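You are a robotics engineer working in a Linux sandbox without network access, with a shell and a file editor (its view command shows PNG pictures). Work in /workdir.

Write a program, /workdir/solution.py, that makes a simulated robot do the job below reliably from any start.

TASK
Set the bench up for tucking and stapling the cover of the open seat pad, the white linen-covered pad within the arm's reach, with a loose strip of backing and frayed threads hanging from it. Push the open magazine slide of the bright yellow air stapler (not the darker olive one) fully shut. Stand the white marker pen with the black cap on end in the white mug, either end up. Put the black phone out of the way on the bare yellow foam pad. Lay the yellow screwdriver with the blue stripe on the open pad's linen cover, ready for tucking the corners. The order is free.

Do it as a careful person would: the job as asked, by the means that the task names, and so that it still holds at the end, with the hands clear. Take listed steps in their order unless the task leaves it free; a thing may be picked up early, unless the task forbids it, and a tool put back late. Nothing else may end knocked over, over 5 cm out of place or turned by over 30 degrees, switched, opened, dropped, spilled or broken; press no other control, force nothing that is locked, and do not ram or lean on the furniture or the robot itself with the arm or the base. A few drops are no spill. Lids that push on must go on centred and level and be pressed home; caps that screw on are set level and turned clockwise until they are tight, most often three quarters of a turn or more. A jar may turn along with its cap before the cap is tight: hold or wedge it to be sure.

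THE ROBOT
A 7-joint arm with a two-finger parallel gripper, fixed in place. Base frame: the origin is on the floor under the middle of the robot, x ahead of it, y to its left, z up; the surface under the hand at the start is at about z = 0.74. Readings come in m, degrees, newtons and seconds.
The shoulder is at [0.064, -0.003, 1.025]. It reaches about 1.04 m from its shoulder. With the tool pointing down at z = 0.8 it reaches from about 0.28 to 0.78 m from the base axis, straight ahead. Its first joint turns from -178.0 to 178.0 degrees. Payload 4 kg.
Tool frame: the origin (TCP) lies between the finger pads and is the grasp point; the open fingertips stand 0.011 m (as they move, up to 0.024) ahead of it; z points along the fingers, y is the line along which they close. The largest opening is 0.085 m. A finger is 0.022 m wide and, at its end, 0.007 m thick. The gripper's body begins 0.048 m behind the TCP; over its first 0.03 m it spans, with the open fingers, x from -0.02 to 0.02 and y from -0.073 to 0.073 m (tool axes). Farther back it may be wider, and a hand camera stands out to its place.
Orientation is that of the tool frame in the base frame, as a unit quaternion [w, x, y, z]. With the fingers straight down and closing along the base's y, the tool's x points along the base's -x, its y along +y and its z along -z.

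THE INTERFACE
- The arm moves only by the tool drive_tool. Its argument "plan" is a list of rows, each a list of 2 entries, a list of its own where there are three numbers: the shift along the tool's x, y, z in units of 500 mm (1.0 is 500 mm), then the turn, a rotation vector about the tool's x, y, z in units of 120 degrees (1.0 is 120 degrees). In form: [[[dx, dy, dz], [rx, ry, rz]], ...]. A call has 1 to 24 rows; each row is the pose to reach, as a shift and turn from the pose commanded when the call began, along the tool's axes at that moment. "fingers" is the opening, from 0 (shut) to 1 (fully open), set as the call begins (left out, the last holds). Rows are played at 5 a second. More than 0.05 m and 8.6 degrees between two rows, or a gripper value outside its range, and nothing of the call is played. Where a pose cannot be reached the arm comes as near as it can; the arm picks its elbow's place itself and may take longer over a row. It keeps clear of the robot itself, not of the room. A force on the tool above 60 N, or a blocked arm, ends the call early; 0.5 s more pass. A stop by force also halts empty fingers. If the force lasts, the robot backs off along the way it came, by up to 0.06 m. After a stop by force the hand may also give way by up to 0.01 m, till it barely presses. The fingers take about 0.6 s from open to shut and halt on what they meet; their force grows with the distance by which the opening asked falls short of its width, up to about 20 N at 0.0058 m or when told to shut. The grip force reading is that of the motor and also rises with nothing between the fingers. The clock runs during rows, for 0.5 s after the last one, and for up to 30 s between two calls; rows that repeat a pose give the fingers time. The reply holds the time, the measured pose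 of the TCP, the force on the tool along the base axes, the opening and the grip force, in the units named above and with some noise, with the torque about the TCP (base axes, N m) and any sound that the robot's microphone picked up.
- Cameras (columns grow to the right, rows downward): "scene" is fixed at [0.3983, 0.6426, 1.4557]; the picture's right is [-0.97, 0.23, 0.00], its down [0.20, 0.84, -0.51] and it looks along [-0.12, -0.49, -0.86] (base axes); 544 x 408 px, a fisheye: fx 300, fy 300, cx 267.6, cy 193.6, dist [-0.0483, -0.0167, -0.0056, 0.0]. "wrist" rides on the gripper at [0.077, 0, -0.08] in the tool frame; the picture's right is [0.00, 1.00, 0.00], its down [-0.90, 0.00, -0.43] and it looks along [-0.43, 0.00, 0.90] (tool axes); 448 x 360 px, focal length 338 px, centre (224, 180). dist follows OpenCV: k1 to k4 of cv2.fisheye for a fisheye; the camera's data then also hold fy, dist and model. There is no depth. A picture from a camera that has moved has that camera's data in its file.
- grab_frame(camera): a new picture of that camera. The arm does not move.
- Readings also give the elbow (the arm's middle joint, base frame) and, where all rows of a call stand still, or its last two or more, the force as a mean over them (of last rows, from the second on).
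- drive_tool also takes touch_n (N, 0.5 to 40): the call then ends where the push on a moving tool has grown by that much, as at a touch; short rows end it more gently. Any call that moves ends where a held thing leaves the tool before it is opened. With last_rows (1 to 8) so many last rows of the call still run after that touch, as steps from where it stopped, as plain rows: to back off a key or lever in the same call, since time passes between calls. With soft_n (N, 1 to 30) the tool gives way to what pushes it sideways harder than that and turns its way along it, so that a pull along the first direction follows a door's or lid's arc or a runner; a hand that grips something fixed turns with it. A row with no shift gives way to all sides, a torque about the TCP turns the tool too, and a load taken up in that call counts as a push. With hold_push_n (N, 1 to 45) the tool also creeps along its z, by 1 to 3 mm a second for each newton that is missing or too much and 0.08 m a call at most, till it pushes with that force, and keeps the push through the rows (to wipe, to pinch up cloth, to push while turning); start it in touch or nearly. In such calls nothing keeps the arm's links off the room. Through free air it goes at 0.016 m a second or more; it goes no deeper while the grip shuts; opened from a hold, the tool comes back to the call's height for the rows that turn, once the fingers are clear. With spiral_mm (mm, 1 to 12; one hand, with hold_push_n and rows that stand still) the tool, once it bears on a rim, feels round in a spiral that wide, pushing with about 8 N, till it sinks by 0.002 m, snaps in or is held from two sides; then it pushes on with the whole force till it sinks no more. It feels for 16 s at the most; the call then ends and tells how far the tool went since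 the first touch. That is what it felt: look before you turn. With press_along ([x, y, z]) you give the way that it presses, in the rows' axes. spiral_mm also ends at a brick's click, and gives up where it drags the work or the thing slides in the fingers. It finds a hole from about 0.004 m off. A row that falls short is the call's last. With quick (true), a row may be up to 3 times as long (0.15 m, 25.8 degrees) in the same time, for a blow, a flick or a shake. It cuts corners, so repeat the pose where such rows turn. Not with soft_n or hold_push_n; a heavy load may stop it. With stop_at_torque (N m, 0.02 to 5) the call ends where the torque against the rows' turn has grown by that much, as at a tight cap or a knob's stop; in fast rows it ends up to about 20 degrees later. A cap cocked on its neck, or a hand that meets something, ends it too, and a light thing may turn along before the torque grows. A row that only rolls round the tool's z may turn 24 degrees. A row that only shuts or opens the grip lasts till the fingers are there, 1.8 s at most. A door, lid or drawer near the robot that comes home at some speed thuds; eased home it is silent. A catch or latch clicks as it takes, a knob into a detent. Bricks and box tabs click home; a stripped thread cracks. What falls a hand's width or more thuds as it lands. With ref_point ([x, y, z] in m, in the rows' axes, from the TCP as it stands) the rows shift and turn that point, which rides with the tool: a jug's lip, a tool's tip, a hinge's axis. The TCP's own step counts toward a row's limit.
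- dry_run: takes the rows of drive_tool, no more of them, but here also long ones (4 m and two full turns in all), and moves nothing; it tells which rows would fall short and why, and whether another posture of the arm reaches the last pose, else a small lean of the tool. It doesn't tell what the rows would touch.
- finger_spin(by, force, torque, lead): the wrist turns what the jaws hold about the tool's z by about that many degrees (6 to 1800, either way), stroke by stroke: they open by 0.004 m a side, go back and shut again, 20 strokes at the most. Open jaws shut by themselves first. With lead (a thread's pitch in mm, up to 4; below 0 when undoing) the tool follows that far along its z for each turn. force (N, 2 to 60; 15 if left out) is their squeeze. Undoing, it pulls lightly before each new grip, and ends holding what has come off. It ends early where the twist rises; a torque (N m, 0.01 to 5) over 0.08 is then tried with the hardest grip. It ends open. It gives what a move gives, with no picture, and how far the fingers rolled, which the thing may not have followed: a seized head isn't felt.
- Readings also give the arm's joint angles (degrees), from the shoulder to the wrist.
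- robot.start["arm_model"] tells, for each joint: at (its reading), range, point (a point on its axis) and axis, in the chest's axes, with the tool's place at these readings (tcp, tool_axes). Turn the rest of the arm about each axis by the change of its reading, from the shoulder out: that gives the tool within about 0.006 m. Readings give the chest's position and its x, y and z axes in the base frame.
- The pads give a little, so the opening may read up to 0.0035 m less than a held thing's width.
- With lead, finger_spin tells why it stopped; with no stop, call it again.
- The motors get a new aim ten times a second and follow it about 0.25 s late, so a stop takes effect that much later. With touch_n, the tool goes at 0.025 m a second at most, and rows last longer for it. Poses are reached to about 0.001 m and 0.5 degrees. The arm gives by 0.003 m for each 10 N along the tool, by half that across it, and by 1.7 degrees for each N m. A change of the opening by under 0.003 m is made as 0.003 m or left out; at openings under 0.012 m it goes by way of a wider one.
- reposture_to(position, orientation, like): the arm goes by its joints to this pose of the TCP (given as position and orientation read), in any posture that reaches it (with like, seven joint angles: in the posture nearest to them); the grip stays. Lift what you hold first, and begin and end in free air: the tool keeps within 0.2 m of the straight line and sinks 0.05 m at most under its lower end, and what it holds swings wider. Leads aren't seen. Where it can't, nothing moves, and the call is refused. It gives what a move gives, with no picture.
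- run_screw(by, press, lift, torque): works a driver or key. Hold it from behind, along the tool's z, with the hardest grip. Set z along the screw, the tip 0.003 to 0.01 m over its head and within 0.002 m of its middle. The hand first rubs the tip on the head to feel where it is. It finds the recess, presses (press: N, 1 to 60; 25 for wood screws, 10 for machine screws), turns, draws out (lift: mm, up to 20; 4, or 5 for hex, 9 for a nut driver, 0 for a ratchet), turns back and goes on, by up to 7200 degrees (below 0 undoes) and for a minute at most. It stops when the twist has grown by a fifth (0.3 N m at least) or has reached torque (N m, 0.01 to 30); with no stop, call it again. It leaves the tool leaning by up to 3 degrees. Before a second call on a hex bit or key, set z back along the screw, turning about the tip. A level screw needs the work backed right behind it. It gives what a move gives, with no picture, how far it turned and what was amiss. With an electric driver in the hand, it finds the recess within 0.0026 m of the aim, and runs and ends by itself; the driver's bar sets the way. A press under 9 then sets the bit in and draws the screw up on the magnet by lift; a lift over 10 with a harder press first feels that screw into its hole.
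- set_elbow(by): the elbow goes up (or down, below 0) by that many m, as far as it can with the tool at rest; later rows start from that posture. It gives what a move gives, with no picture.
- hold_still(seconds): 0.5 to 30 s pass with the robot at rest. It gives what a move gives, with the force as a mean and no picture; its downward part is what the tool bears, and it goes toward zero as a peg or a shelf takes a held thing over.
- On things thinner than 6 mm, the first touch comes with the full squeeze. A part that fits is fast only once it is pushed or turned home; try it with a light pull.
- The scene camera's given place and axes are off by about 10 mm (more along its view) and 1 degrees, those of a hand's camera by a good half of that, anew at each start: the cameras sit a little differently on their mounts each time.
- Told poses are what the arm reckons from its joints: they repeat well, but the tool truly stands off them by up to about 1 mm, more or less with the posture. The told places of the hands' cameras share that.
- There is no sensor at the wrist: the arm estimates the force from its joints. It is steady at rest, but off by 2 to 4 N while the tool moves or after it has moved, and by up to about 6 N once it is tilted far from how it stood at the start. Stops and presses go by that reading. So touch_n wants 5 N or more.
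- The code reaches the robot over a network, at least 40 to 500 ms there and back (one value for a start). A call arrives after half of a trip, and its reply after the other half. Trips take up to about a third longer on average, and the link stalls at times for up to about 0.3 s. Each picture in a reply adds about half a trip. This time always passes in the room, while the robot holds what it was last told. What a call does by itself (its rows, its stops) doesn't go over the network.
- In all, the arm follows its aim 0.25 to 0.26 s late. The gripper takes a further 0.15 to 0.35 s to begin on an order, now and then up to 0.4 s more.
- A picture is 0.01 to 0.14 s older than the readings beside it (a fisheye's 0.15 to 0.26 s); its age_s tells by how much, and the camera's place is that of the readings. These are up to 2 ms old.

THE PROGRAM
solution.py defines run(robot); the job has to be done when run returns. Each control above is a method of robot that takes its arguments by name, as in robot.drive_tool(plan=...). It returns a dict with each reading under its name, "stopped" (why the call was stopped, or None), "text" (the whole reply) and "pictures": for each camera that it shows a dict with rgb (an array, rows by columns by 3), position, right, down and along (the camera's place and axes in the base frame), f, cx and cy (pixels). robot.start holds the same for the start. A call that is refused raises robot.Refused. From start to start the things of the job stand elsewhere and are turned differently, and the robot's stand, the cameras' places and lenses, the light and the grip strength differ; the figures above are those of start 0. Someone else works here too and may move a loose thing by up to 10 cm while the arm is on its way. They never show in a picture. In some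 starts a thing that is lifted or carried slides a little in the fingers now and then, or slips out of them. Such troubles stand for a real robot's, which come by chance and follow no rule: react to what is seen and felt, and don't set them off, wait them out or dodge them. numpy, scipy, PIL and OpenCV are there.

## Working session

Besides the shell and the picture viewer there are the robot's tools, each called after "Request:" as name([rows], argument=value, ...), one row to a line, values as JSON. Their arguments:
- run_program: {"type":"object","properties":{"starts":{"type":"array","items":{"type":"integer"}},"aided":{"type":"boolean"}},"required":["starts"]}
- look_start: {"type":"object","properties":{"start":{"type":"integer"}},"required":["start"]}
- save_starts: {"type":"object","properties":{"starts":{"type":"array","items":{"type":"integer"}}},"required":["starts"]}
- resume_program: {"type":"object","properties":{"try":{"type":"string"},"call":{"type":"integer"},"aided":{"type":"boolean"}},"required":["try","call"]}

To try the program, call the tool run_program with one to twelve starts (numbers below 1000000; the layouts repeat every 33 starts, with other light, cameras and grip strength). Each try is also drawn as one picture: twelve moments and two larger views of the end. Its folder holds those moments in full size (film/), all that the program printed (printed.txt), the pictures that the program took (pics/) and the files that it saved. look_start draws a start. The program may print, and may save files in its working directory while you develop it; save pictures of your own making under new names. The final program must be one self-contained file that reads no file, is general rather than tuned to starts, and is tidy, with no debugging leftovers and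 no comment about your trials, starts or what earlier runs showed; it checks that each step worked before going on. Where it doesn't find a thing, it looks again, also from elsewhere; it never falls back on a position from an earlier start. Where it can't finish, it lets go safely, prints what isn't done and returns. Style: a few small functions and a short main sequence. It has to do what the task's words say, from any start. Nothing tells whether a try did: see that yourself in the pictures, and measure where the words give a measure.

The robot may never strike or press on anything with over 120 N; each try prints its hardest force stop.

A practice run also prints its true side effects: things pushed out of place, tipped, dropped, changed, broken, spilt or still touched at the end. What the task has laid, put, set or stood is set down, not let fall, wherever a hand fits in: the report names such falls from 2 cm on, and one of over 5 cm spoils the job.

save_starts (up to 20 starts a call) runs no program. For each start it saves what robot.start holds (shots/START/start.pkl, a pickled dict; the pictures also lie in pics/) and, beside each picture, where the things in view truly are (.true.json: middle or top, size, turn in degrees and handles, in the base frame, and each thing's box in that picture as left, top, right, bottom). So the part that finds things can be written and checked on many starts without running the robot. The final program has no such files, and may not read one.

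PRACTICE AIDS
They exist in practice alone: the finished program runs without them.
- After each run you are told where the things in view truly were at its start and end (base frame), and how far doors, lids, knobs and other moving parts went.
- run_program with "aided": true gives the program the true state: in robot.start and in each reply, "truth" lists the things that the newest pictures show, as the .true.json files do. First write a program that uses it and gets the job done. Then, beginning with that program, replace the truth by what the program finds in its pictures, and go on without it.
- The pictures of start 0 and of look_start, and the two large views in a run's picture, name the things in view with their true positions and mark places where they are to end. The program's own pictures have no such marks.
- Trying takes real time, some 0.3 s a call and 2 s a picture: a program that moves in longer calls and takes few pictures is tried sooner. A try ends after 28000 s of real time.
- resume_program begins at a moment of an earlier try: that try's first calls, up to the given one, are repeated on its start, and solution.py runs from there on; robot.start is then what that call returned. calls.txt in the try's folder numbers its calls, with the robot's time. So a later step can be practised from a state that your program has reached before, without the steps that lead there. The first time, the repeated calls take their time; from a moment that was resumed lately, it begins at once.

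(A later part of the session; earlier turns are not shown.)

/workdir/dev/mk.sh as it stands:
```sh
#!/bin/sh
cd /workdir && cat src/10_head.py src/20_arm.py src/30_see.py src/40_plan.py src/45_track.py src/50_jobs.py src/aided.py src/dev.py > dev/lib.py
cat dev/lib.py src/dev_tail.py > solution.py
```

```bash
cd /workdir && cat src/40_plan.py src/45_track.py
```

```text
# ---------------------------------------------------------------- planning

Grasp = namedtuple("Grasp", "cost place flip tilt lean")
Plan = namedtuple("Plan", "grasp joints")


def grasp_pose(name, spot, grasp):
    """The tool's pose with the pads centred on the grasp's place and the fingertips just off the bench."""
    grip, height = GRIPS[name], SHAPES[name][0][5]
    R = tool_axes(spot.yaw + grasp.flip * np.pi, grasp.tilt, grasp.lean)
    rise = np.cross(R[:, 1], heading(spot.yaw + grasp.flip * np.pi))
    tips = np.vstack([finger_points(grip.width), finger_points(grip.opening)]) @ R.T
    p = spot.at(grasp.place, 0, height / 2)
    p = p + rise * (spot.z + grip.tip_height - p[2] - tips[:, 2].min()) / rise[2]
    tip = fingertip(grip.width)
    pad = box_points((-0.011, 0, tip - 0.037), (0.011, 0, tip), 0.002) @ R.T + p
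    touching = pad[pad[:, 2] < max(spot.z + 0.8 * height, pad[:, 2].min() + 0.002)]
    return Pose(p + (grasp.place - spot.own(touching)[0].mean()) * heading(spot.yaw), R)


def grasp_options(name):
    """All ways to take a thing, each with a cost that grows with its awkwardness."""
    places = GRIPS[name].places
    tilts = {"phone": range(0, 55, 5), "marker": range(-20, 55, 10), "screwdriver": range(-30, 55, 10)}[name]
    leans = (0,) if name == "phone" else (0, -7, 7, -14, 14, -21, 21)
    for place, flip, tilt, lean in itertools.product(places, (0, 1), tilts, leans):
        cost = abs(lean) / 7 + (0.5 + abs(tilt) / 20 if tilt < 0 else 0)
        if name == "marker":
            towards_free_end = (place < 0) != bool(flip)
            cost += abs((tilt if towards_free_end else -tilt) - 35) / 25 + (0 if towards_free_end else 2)
        else:
            cost += abs(place - places[0]) / 0.02 + abs(tilt) / 40
        yield Grasp(cost, place, flip, rad(tilt), rad(lean))


def grasp_room(name, pose, things):
    """How far the hand stays from the other things on its way in and out."""
    hand = hand_points(GRIPS[name].opening)
    way = [pose.backed(d) for d in (0, 0.015, 0.04, 0.075, STAND_OFF)] + [pose.shifted(0.03 * UP)]
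    if pose.to_base(BODY)[:, 2].min() < things[name].z + 0.012:
        return -1.0
    points = [step.to_base(hand) for step in way] + [pose.backed(STAND_OFF).to_base(finger_points(FULL_OPENING))]
    return clearance(np.vstack(points), things, (name, pad_under(things[name], things)))


def free_grasps(model, name, things):
    """The grasps that are within reach and clear of other things, the best first."""
    found = []
    for grasp in grasp_options(name):
        pose = grasp_pose(name, things[name], grasp)
        strain = max(model.strain(*step) for step in (pose, pose.backed(STAND_OFF), pose.shifted(0.05 * UP)))
        room = grasp_room(name, pose, things) if strain < 1 else -1
        if room > 0.002:
            found.append(grasp._replace(cost=grasp.cost + 1.5 * strain ** 2 + 3 * max(0, 1 - room / 0.012) ** 2))
    return sorted(found)


def laying_poses(model, name, spot, pose, pad_name, things):
    """Poses that lay the held thing flat and well inside a pad, with their costs."""
    pad, block = things[pad_name], SHAPES[pad_name][0]
    grid = box_points((-0.18, -0.18, block[5]), (0.18, 0.18, block[5]), 0.012)
    middles, outline = pad.at(*grid.T), thing_points(name, spot) - spot.at()
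    for angle in rad(np.arange(-180, 180, 10)):
        spin = turn(UP, angle)
        R, p = spin @ pose.R, middles + spin @ (pose.p - spot.at())
        margin = -block_distance(*pad.own(middles[:, None] + outline @ spin.T), block).max(axis=1)
        strain = np.maximum(model.strain(p, R), model.strain(p + 0.06 * UP, R))
        cost = 4 * np.maximum(0, 1 - margin / 0.10) ** 2 + strain ** 2 - margin
        cost[(margin < 0.03) | (strain > 1)] = np.inf
        best = cost.argmin()
        if np.isfinite(cost[best]):
            yield cost[best], Pose(p[best], R)


def standing_poses(model, foot, axis, pose, mug):
    """Poses that stand the held marker's foot on the middle of the mug's floor, with their costs."""
    normal = np.cross(axis, -UP)
    upright = turn(normal / max(np.linalg.norm(normal), 1e-9), np.arctan2(np.linalg.norm(normal), -axis[2]))
    for angle in rad(np.arange(-180, 180, 10)):
        spin = turn(UP, angle) @ upright
        goal = Pose(mug.at(height=MUG_FLOOR) + spin @ (pose.p - foot), spin @ pose.R)
        strain = max(model.strain(*goal), model.strain(*goal.shifted((MUG_HEIGHT + 0.02) * UP)))
        if strain < 1:
            yield 2 * strain ** 2, goal


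def over_goal(name, goal):
    return goal.shifted((0.018 + (MUG_HEIGHT - MUG_FLOOR if name == "marker" else 0)) * UP)


def deliveries(model, name, spot, pose, grasp, things, joints):
    """Poses that put the thing held at pose in its place, as (cost, pose, posture over it), the best first."""
    if name == "marker":
        end = -np.sign(grasp.place)
        goals = standing_poses(model, spot.at(end * MARKER_HALF, 0, 0.009), end * heading(spot.yaw), pose,
                               things["mug"])
    else:
        goals = laying_poses(model, name, spot, pose, GOALS[name], things)
    hand, found = hand_points(GRIPS[name].opening), []
    skip = (name,) if name == "marker" else (name, GOALS[name])
    for cost, goal in sorted(goals, key=lambda option: option[0]):
        if found and cost > min(option[0] for option in found):
            break
        points = np.vstack([goal.backed(d).to_base(hand) for d in (0, 0.04, 0.08)])
        if clearance(points, things, skip) > 0.003 and points[:, 2].min() > BENCH_Z + 0.015:
            over = over_goal(name, goal)
            for end in model.postures(over):
                if model.follow(end, over.steps_to(goal, 0.04)) is not None:
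                    found.append((cost + 0.5 * model.twist(end) + 0.15 * np.abs(end - joints).sum(), goal, end))
    return sorted(found, key=lambda option: option[0])


def plan_move(model, name, things):
    """The best grasp from which the thing can be brought to its goal, or None."""
    best, best_cost = None, np.inf
    for grasp in free_grasps(model, name, things)[:40]:
        if grasp.cost >= best_cost - 0.7:
            break
        pose = grasp_pose(name, things[name], grasp)
        ready = pose.backed(STAND_OFF)
        for joints in model.postures(ready):
            down = model.follow(joints, ready.steps_to(pose, 0.03) + [pose.shifted(0.04 * UP)])
            options = [] if down is None else deliveries(model, name, things[name], pose, grasp, things, down)
            if options and grasp.cost + 0.5 * model.twist(down) + options[0][0] < best_cost:
                best, best_cost = Plan(grasp, joints), grasp.cost + 0.5 * model.twist(down) + options[0][0]
                goal = options[0]  # DEV
    debug("plan", name, best and [np.round(best.grasp[:3], 3), np.degrees(best.grasp[3:]).round(), np.degrees(best.joints).round(), goal[1].p.round(3), np.degrees(goal[2]).round()], round(best_cost, 2))  # DEV
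    return best


def way_out(points, things):
    """The small sideways shift after which the points can be lifted without brushing anything."""
    shifts = [size * heading(angle) for size in (0, 0.007, 0.014, 0.022) for angle in rad(np.arange(0, 360, 30))]
    return max(shifts, key=lambda shift: min(clearance(points + shift, things), 0.008) - 0.15 * np.linalg.norm(shift))


def carry_route(model, start, joints, end, end_joints, load, things, floor):
    """Poses along the joints' shortest way between two poses, as low as the floor and the things allow."""
    errors = [pose.p - model.forward(q)[0].p for pose, q in ((start, joints), (end, end_joints))]
    poses, heights = [], []
    for k in np.linspace(0, 1, int(np.abs(end_joints - joints).sum() / rad(5)) + 3):
        pose = model.forward(joints + (end_joints - joints) * k)[0].shifted(errors[0] * (1 - k) + errors[1] * k)
        points = pose.to_base(load)
        poses.append(pose)
        heights.append(pose.p[2] + (np.maximum(skyline(points, things, 0.03) + 0.018, floor) - points[:, 2]).max())
    heights = ndimage.uniform_filter1d(ndimage.maximum_filter1d(heights, 5), 3)
    corners = [start] + [Pose(np.r_[p[:2], z], R) for (p, R), z in zip(poses, heights)] + [end]
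    return [step for a, b in zip(corners, corners[1:]) for step in a.steps_to(b, 0.03)]


def look_poses(model, target, distance, things, roll=0, slant=0, aim=(0.0, 0.0)):
    """Poses from which the camera sees the target at the aim in its picture, those nearest the wish first."""
    outward, options = np.arctan2(*(target - model.shoulder)[1::-1]), []
    sight = distance * (CAMERA_AXES @ (*aim, 1.0)) + CAMERA_PLACE
    for swing, tip in itertools.product(range(-90, 91, 15), range(-30, 46, 5)):
        R = tool_axes(outward + rad(roll + swing), rad(slant + tip) + CAMERA_TILT)
        pose = Pose(target - R @ sight, R)
        strain = model.strain(*pose)
        if strain < 0.9:
            options.append((abs(swing) / 30 + abs(tip) / (5 if slant > 30 else 15) + strain ** 2, pose))
    for _, pose in sorted(options, key=lambda option: option[0])[:20]:
        if clearance(pose.to_base(hand_points(FULL_OPENING)), things) > 0.03:
            yield pose


def push_pose(stapler, tilt, flip, gap):
    """The shut fingers' pose with their side against the end of a slide that is open by the gap."""
    R = tool_axes(stapler.yaw + flip * np.pi, tilt)
    fingers = box_points((-0.011, 0, fingertip(0) - 0.03), (0.011, 0, fingertip(0)), 0.002) @ R.T
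    height = SLIDE_HEIGHT - 0.012 - fingers[:, 2].min()
    level = fingers[np.abs(fingers[:, 2] + height - SLIDE_HEIGHT) < 0.008]
    return Pose(slide_spot(stapler, gap).at(-(level @ heading(stapler.yaw)).max(), 0, height), R)


def plan_push(model, things, gap):
    """The stroke (a pose for each gap) and the posture for pushing the slide home from the gap, or None."""
    options = []
    for flip, tilt in itertools.product((0, 1), rad([0, 8, -8, 16, -16, 24])):
        stroke = partial(push_pose, things["stapler"], tilt, flip)
        ready = stroke(gap).shifted(0.06 * UP)
        way = ready.steps_to(stroke(gap), 0.03) + stroke(gap).steps_to(stroke(-0.01), 0.03)
        room = clearance(np.vstack([step.to_base(hand_points(0)) for step in way]), things, ("stapler", "slide"))
        strain = max(model.strain(*step) for step in [ready] + way)
        for joints in model.postures(ready):
            if room > 0.002 and model.follow(joints, way) is not None:
                options.append((abs(tilt - rad(4)) * 4 + strain ** 2 + flip + model.twist(joints), stroke, joints))
    return min(options, key=lambda option: option[0])[1:] if options else None

# ---------------------------------------------------------------- keeping track

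LEAST_QUALITY = {"foam": 0.45, "linen": 0.4, "stapler": 0.33, "mug": 0.5, "phone": 0.52, "marker": 0.48,
                 "screwdriver": 0.48}
LOOK_DISTANCE = {"foam": 0.68, "linen": 0.68, "stapler": 0.40, "mug": 0.38, "phone": 0.33, "marker": 0.33,
                 "screwdriver": 0.36}
SURVEY_POSES = ((0.5, 1.27, 42), (0.45, 1.2, 45), (0.45, 1.12, 48))  # reach, height, tilt in degrees
CALIBRATION_LOOKS = ((0.23, -90, -15, (0, -0.1)), (0.42, -45, 0, (-0.38, -0.2)), (0.23, 0, 25, (0, 0)),
                     (0.42, 45, 0, (0.38, -0.2)), (0.23, 90, -15, (0, -0.1)))  # distance, roll, slant, aim


class Bench:
    """Where the things on the bench are, kept up to date from the pictures of the hand's camera."""

    def __init__(self, robot):
        self.robot, self.arm = robot, Arm(robot)
        self.model = self.arm.model
        self.things, self.finished, self.latched = {}, set(), False
        self.mount, self.colour, self.surveys = np.zeros(6), np.array([105.0, 115.0, 135.0]), 0

    def view_of(self, reply):
        picture = reply["pictures"]["wrist"]
        self.colour = bench_colour(picture["rgb"], self.colour)
        debug_shot(sys._getframe(2).f_code.co_name + "/" + sys._getframe(3).f_code.co_name, reply, self)  # DEV
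        return View(picture, self.arm.pose, self.arm.opening, self.colour, self.mount)

    def look(self):
        self.arm.reading = self.robot.hold_still(seconds=0.5)
        return self.view_of(self.robot.grab_frame(camera="wrist"))

    def look_at(self, target, distance, roll=0, slant=0, aim=(0.0, -0.1)):
        if not self.arm.visit(look_poses(self.model, target, distance, self.things, roll, slant, aim)):
            raise Trouble("there is no pose to look from")
        return self.look()

    def sight(self, name, views, least_seen=0.35):
        """Notes where the views show a thing, near its last place if it has one, and tells if they do."""
        known, least = self.things.get(name), LEAST_QUALITY[name]
        if known:
            matches = candidates(name, views, self.things, known, 0.18)
            matches.append(Search(name, views, self.things).narrowed(known).fit(known))
        else:
            matches = candidates(name, views, self.things, Spot(*self.model.shoulder[:2], 0), 1.15 if name in PADS else 0.98)
        debug_sight(self, name, matches, least_seen)  # DEV
        best = max((match for match in matches if match.seen > 0.3), default=None)
        if best and known and best.spot.distance(known) < 0.015:
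            least *= 0.75
        if best is None or best.seen < least_seen or best.quality < least:
            return False
        folds = SYMMETRY.get(name, 1)
        yaw = known.yaw + wrap(folds * (best.spot.yaw - known.yaw)) / folds if known else best.spot.yaw
        self.things[name] = best.spot._replace(yaw=yaw)
        return True

    def refresh(self, view, target):
        """Follows the target, and other things that have moved or are in full view; tells if the target is seen."""
        found = self.sight(target, [view])
        for name in LEAST_QUALITY:
            if name in self.things and name != target and name not in PADS:
                fits = Search(name, [view], self.things).judge(self.things[name]).quality > LEAST_QUALITY[name]
                self.sight(name, [view], 0.85 if fits else 0.5)
        return found

    def still_there(self, name):
        """Looks from close by whether a thing lies at its spot, which is corrected sideways and in its heading."""
        view, before = self.look(), self.things[name]
        if not self.refresh(view, name):
            return False
        search, spot = Search(name, [view], self.things), self.things[name]
        level = Spot(*spot.at(spot.own(before.at())[0])[:2], spot.yaw, spot.z)
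        if search.judge(level).quality < 0.85 * search.judge(spot).quality:
            return False
        self.things[name] = level
        return level.distance(before) < 0.01 and abs(level.yaw - before.yaw) < rad(7)

    def survey(self):
        """Sweeps the camera over the whole bench, from other poses each time, and finds the things not yet known."""
        views = [] if self.surveys else [self.view_of(self.robot.start)]
        for azimuth in rad(np.arange(85, -75, -31) - 16 * self.surveys % 31):
            options = SURVEY_POSES[int(azimuth > 1.2 or self.surveys % 2):]
            if self.arm.visit(Pose(np.r_[self.model.shoulder[:2], height] + reach * heading(azimuth),
                                   tool_axes(azimuth, rad(tilt))) for reach, height, tilt in options):
                views.append(self.look())
        self.surveys += 1
        for name in LEAST_QUALITY:
            if views and name not in self.things:
                self.sight(name, views)
        return views

    def locate(self, name):
        """Looks at a thing from above and returns that view; if it is not there, from farther, then all round."""
        for _ in range(2):
            for extra, roll in ((0.0, 0), (0.14, 45), (0.14, -45)):
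                if name in self.things:
                    centre = self.things[name].at(-0.05 if name == "stapler" else 0)
                    with suppress(Trouble):
                        view = self.look_at(centre, LOOK_DISTANCE[name] + extra, roll)
                        if self.refresh(view, name):
                            return view
            self.things.pop(name, None)
            self.survey()
        raise Trouble(f"the {name} was not found")

    def calibrate(self, earlier_views):
        """Finds how the camera sits on its mount by looking at the phone from several sides."""
        least_misfit = 10
        for _ in range(3):
            self.locate("phone")
            sightings = []
            for distance, roll, slant, aim in CALIBRATION_LOOKS:
                with suppress(Trouble):
                    view = self.look_at(self.things["phone"].at(), distance, roll, slant, aim)
                    if self.sight("phone", [view], 0.7):
                        sightings.append((view, self.things["phone"]))
            if len(sightings) > 3:
                mount, misfit = fit_mount("phone", *zip(*sightings), self.things, self.mount)
                if misfit < least_misfit:
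                    self.mount, least_misfit = mount, misfit
            if least_misfit < 4:
                break
        for view in earlier_views:
            view.remount(self.mount)
        for name in [name for name in self.things if name != "phone"]:
            self.sight(name, earlier_views)
```

```bash
cd /workdir && cat src/50_jobs.py src/aided.py src/dev.py src/dev_tail.py
```

```text
# ---------------------------------------------------------------- the jobs

class Hold(namedtuple("Hold", "name spot grasp pose joints")):
    """A thing in the hand, with the spot, the grasp and the arm's pose in which it was taken."""

    def spot_with(self, pose, things):
        """The spot under the thing when the hand is at the pose."""
        ahead = pose.R @ self.pose.R.T @ heading(self.spot.yaw)
        spot = Spot(*pose.to_base(self.pose.to_tool(self.spot.at()))[:2], np.arctan2(ahead[1], ahead[0]))
        return spot._replace(z=PAD_Z) if pad_under(spot, things) else spot

    def load(self):
        """Points of the hand and the thing, in the tool's frame."""
        return np.vstack([hand_points(GRIPS[self.name].width), self.pose.to_tool(thing_points(self.name, self.spot, 0.01))])


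def let_go(arm, name):
    """Opens the fingers and draws them back the way they came."""
    arm.holding = False
    arm.set_opening(GRIPS[name].opening + 0.006)
    arm.line(arm.pose.backed(0.03), 0.01)
    arm.line(arm.pose.backed(STAND_OFF - 0.03))


def reach_round(bench, name, grasp):
    """Brings the fingers round a thing in two stages, looking before each whether it still lies there."""
    arm = bench.arm
    for start, end in ((STAND_OFF, 0.04), (0.04, 0.0)):
        if not bench.still_there(name):
            raise Trouble(f"the {name} has moved")
        pose = grasp_pose(name, bench.things[name], grasp)
        if grasp_room(name, pose, bench.things) < -0.001:
            raise Trouble(f"something lies too near the {name}")
        arm.line(pose.backed(start), fingers=GRIPS[name].opening / FULL_OPENING)
        arm.line(pose.backed(end), 0.005, touch_n=8)
        if arm.pose.gap(pose.backed(end))[0] > 0.003:
            raise Trouble(f"the fingers met something on their way to the {name}")


def pick(bench, name):
    """Grips a thing so that it can be taken to its goal."""
    arm, plan = bench.arm, plan_move(bench.model, name, bench.things)
    if plan is None:
        raise Trouble(f"there is no room to grip the {name}")
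    arm.travel(grasp_pose(name, bench.things[name], plan.grasp).backed(STAND_OFF), plan.joints)
    try:
        reach_round(bench, name, plan.grasp)
        arm.set_opening(0)
        debug("GRIP", name, arm.opening)  # DEV
        if abs(arm.opening - GRIPS[name].width) > 0.004:
            raise Trouble(f"the fingers did not close on the {name}")
    except Trouble:
        let_go(arm, name)
        raise
    arm.holding = True
    return Hold(name, bench.things.pop(name), plan.grasp, arm.pose, arm.joints)


def carry(bench, hold, end, joints):
    """Takes the held thing to a pose, no higher than it has to be to clear the other things."""
    arm = bench.arm
    floor = BENCH_Z + 0.025 + (MUG_HEIGHT if hold.name == "marker" else 0)
    route = carry_route(bench.model, arm.pose, arm.joints, end, joints, hold.load(), bench.things, floor)
    if not arm.can_follow(route):
        debug("CARRY BY JOINTS")  # DEV
        arm.go(arm.pose.shifted(0.03 * UP))
        arm.travel(end, joints, TRAVEL_Z + 0.06)
    elif not arm.drive(route):
        raise Trouble(f"the arm was stopped while carrying the {hold.name}")


def enter_mug(bench, goal):
    """Lowers the marker part way into the mug and checks by a picture that the mug is round it."""
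    if bench.arm.lower_until_touch(bench.arm.pose.p[2] - goal.p[2] - 0.05):
        raise Trouble("the marker met the mug's rim")
    if not mug_is_at(bench.look(), bench.things["mug"]):
        raise Trouble("the mug has moved")


def deliver(bench, hold):
    """Carries the held thing to its goal and lowers it until it rests there."""
    arm = bench.arm
    options = deliveries(bench.model, hold.name, hold.spot, hold.pose, hold.grasp, bench.things, arm.joints)
    if not options:
        raise Trouble(f"the {hold.name} cannot be brought to its place with this grip")
    _, goal, joints = options[0]
    aside = way_out(arm.pose.shifted(0.012 * UP).to_base(hold.load()), bench.things)
    debug("ASIDE", hold.name, aside.round(3)) if aside.any() else None  # DEV
    arm.go(arm.pose.shifted(aside + 0.004 * UP), 0.005)
    arm.go(arm.pose.shifted(0.016 * UP), 0.007)
    carry(bench, hold, over_goal(hold.name, goal), joints)
    if hold.name == "marker":
        enter_mug(bench, goal)
    touched = arm.lower_until_touch(arm.pose.p[2] - goal.p[2] + 0.025)
    debug("TOUCH", hold.name, touched, "%.4f" % (arm.pose.p[2] - goal.p[2]))  # DEV
    if not touched or arm.pose.p[2] > goal.p[2] + 0.02:
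        raise Trouble(f"the {hold.name} did not come to rest where it should")


def put_back(bench, hold):
    """Sets the held thing down where it was taken or, failing that, under the hand."""
    with suppress(Trouble):
        carry(bench, hold, hold.pose.shifted(0.04 * UP), hold.joints)
    if bench.arm.holding:
        bench.arm.lower_until_touch(bench.arm.pose.p[2] - BENCH_Z)


def move(bench, name):
    """Takes a thing to its goal and lets go of it there."""
    bench.locate(GOALS[name])
    if name == "marker": marker_stands(bench.look_at(bench.things["mug"].at(height=MUG_HEIGHT), 0.28, slant=50), bench.things["mug"])  # DEV
    bench.locate(name)
    bench.finished.discard(name)
    hold = pick(bench, name)
    try:
        deliver(bench, hold)
        bench.finished.add(name)
    except Trouble:
        if bench.arm.holding:
            put_back(bench, hold)
        raise
    finally:
        if name == "marker" and name in bench.finished:
            bench.things["standing marker"] = bench.things["mug"]
        else:
            bench.things[name] = hold.spot_with(bench.arm.pose, bench.things)
        let_go(bench.arm, name)


def measure_slide(bench):
    """Looks at the stapler and returns how far its slide stands open."""
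    view = bench.locate("stapler")
    gap = slide_gap(view, bench.things["stapler"])
    bench.things["slide"] = slide_spot(bench.things["stapler"], gap)
    debug("GAP %.4f" % gap, debug_true_gap())  # DEV
    return gap


def push_home(arm, stroke):
    """Pushes along the stroke's last millimetres, to one step past the latch's click; tells if it clicked."""
    clicked = False
    for gap in np.arange(0.008, -0.011, -0.003):
        if not arm.line(stroke(gap), 0.005, touch_n=14) or clicked:
            break
        clicked = arm.heard_click()
    return clicked or arm.heard_click()


def shut_slide(bench):
    """Pushes the slide home with the side of the shut fingers."""
    arm, gap, start = bench.arm, measure_slide(bench), SLIDE_TRAVEL + 0.015
    stapler, plan = bench.things["stapler"], plan_push(bench.model, bench.things, start)
    if plan is None:
        raise Trouble("there is no room to push the slide")
    stroke, joints = plan
    arm.travel(stroke(start).shifted(0.06 * UP), joints)
    arm.set_opening(0)
    try:
        if arm.lower_until_touch(0.06) or not arm.line(stroke(0.06), 0.005, touch_n=8):
            raise Trouble("the fingers met something behind the slide")
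        if slide_gap(bench.look(), stapler) < min(gap, 0.05) - 0.02:
            raise Trouble("the stapler has moved")
        bench.latched |= push_home(arm, stroke)
        bench.finished.add("stapler")
    finally:
        arm.line(arm.pose.shifted(-0.012 * heading(stapler.yaw)), 0.006)
        arm.line(arm.pose.shifted(0.08 * UP))


def is_done(bench, name):
    """Checks one job by a fresh look."""
    if name == "marker" and name not in bench.things:
        bench.locate("mug")
        mug = bench.things["mug"]
        return marker_stands(bench.look_at(mug.at(height=MUG_HEIGHT), 0.28, slant=50), mug)
    if name not in bench.finished:
        return False
    if name == "stapler":
        return measure_slide(bench) < (0.01 if bench.latched else 0.0)
    bench.locate(name)
    pad = bench.things[GOALS[name]]
    return block_distance(*pad.own(thing_points(name, bench.things[name])), SHAPES[GOALS[name]][0]).max() < 0


def work_on(bench, name, tries=3):
    """Does one job and checks it, trying again after trouble; returns what went wrong, or None."""
    problem = "the check failed"
    for attempt in range(tries + 1):
        try:
            if is_done(bench, name):
                debug("DONE", name)  # DEV
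                return None
            if attempt < tries:
                shut_slide(bench) if name == "stapler" else move(bench, name)
        except (Trouble, bench.robot.Refused) as trouble:
            debug("TROUBLE", name, trouble, show=True)  # DEV
            problem = str(trouble)
    return problem


JOBS = {"stapler": "shut the stapler's magazine", "screwdriver": "lay the screwdriver on the linen pad",
        "phone": "put the phone on the foam pad", "marker": "stand the marker in the mug"}


def run(robot):
    bench = Bench(robot)
    with suppress(Trouble):
        bench.calibrate(bench.survey())
    for round_ in range(3):
        problems = {name: work_on(bench, name) for name in JOBS}
        if round_ and not any(problems.values()):
            break
    bench.arm.rise()
    for name, problem in problems.items():
        print(f"Not done: {JOBS[name]} ({problem})." if problem else f"Done: {JOBS[name]}.")


def from_truth(truth):
    T={t['name']:t for t in truth}; out={}
    for n,k,dy in (('screwdriver','blue-striped screwdriver',0),('phone','mobile phone',90),('marker','marker pen',0),('mug','mug',0)):
        if k in T:
            t=T[k]; c=np.array(t['centre']); yaw=rad(t['yaw']+dy)
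            if n=='mug': c=c-0.018*heading(yaw)
            out[n]=Spot(c[0],c[1],yaw,t['foot_top_z'][0])
    t=T.get('foam of the bare seat pad')
    if t: out['foam']=Spot(t['top'][0],t['top'][1],rad(t['yaw']))
    t=T.get('linen cover')
    if t:
        d=np.subtract(t['own_corners'][2],t['own_corners'][1]); out['linen']=Spot(t['centre'][0],t['centre'][1],np.arctan2(d[1],d[0]))
    t=T.get('yellow air stapler magazine slide')
    if t:
        yaw=np.arctan2(-t['axis'][1],-t['axis'][0]); h=np.array(t['handles'][0])-0.003*heading(yaw)-0.002*heading(yaw+np.pi/2)
        out['slide']=Spot(h[0],h[1],yaw); c=out['slide'].at(t['now']-SLIDE_SHUT_U,-SLIDE_V); out['stapler']=Spot(c[0],c[1],yaw)
    return out

import pickle, time, sys
SHOTS=[]; LOG=[]; TRUTH={}
def debug(*a,show=False):
    LOG.append(' '.join(str(x) for x in a))
    if show: print(LOG[-1])
def debug_move(r,arrived,distance,angle):
    debug('   t=%.1f'%r['clock'],r['position'],'F',r['contact_force'],'w',r['gripper_width'],[round(v) for v in r['joint angles']],'' if arrived else 'NOT ARRIVED %.4f %.1f'%(distance,np.degrees(angle)),(r['stopped'] or '')[:70],r.get('heard',''))
def debug_shot(tag,reply,bench):
    SHOTS.append(dict(tag=tag,pic=reply['pictures']['wrist'],truth=reply.get('truth'),pose=tuple(bench.arm.pose),opening=bench.arm.opening,clock=bench.arm.reading['clock'],mount=bench.mount,colour=bench.colour,things={k:tuple(v) for k,v in bench.things.items()}))
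    debug('  shot',len(SHOTS)-1,tag)
    if reply.get('truth'):
        new=from_truth(reply['truth'])
        for n,p in new.items():
            if n in TRUTH and n!='slide' and TRUTH[n].distance(p)>0.004: debug('  TRUE MOVE',n,np.round(TRUTH[n],3),np.round(p,3))
        TRUTH.update(new)
def debug_true_gap():
    t=[t for t in SHOTS[-1]['truth'] or [] if t['name']=='yellow air stapler magazine slide']
    return t and t[0]['now']
def debug_sight(bench,name,matches,least):
    ms=sorted((m for m in matches if m.seen>least),reverse=True)
    if not ms: return
    m=ms[0]; e=''
    if name in TRUTH:
        t=TRUTH[name]; u,v=t.own(m.spot.at()); k=SYMMETRY.get(name,1); e='err %.1f %.1f %.1f'%(u*1000,v*1000,np.degrees(wrap((m.spot.yaw-t.yaw)*k)/k))
    debug('    sight',name,'q %.2f seen %.2f'%(m.quality,m.seen),'ok' if m.quality>LEAST_QUALITY[name] else 'REJ',np.round(m.spot,3),e)
def debug_save():
    pickle.dump(SHOTS,open('shots.pkl','wb')); open('log.txt','w').write('\n'.join(LOG)+'\n')

_run=run
def run(robot):
    try: _run(robot)
    finally: debug_save()
```

```bash
cd /workdir && sh dev/mk.sh && cat dev/sum.py && ls runs | tail -20
```

```text
import sys,glob,re
pat=sys.argv[1]; keys=sys.argv[2:] or ['TROUBLE','REFUSED','VISIT','CARRY','REJ','mount','GAP','STANDS','TOUCH','GRIP','MUG AT']
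for r in sorted(glob.glob('/workdir/runs/'+pat)):
    try: L=open(r+'/log.txt').read().replace('np.float64','').replace('np.float32','').split('\n')
    except: print(r,'no log'); continue
    print('==',r.split('/')[-1]); shot=''
    for l in L:
        if l.startswith('  shot'): shot=l.split()[1]
        if any(k in l for k in keys): print('  [%s]'%shot,l.strip()[:int(150)])
012_start7
012_start8
013_start10
014_start13
014_start4
015_start4
016_start10
016_start12
016_start13
016_start16
016_start3
016_start8
017_start12
017_start13
017_start17
017_start18
017_start19
017_start22
017_start23
017_start24
```

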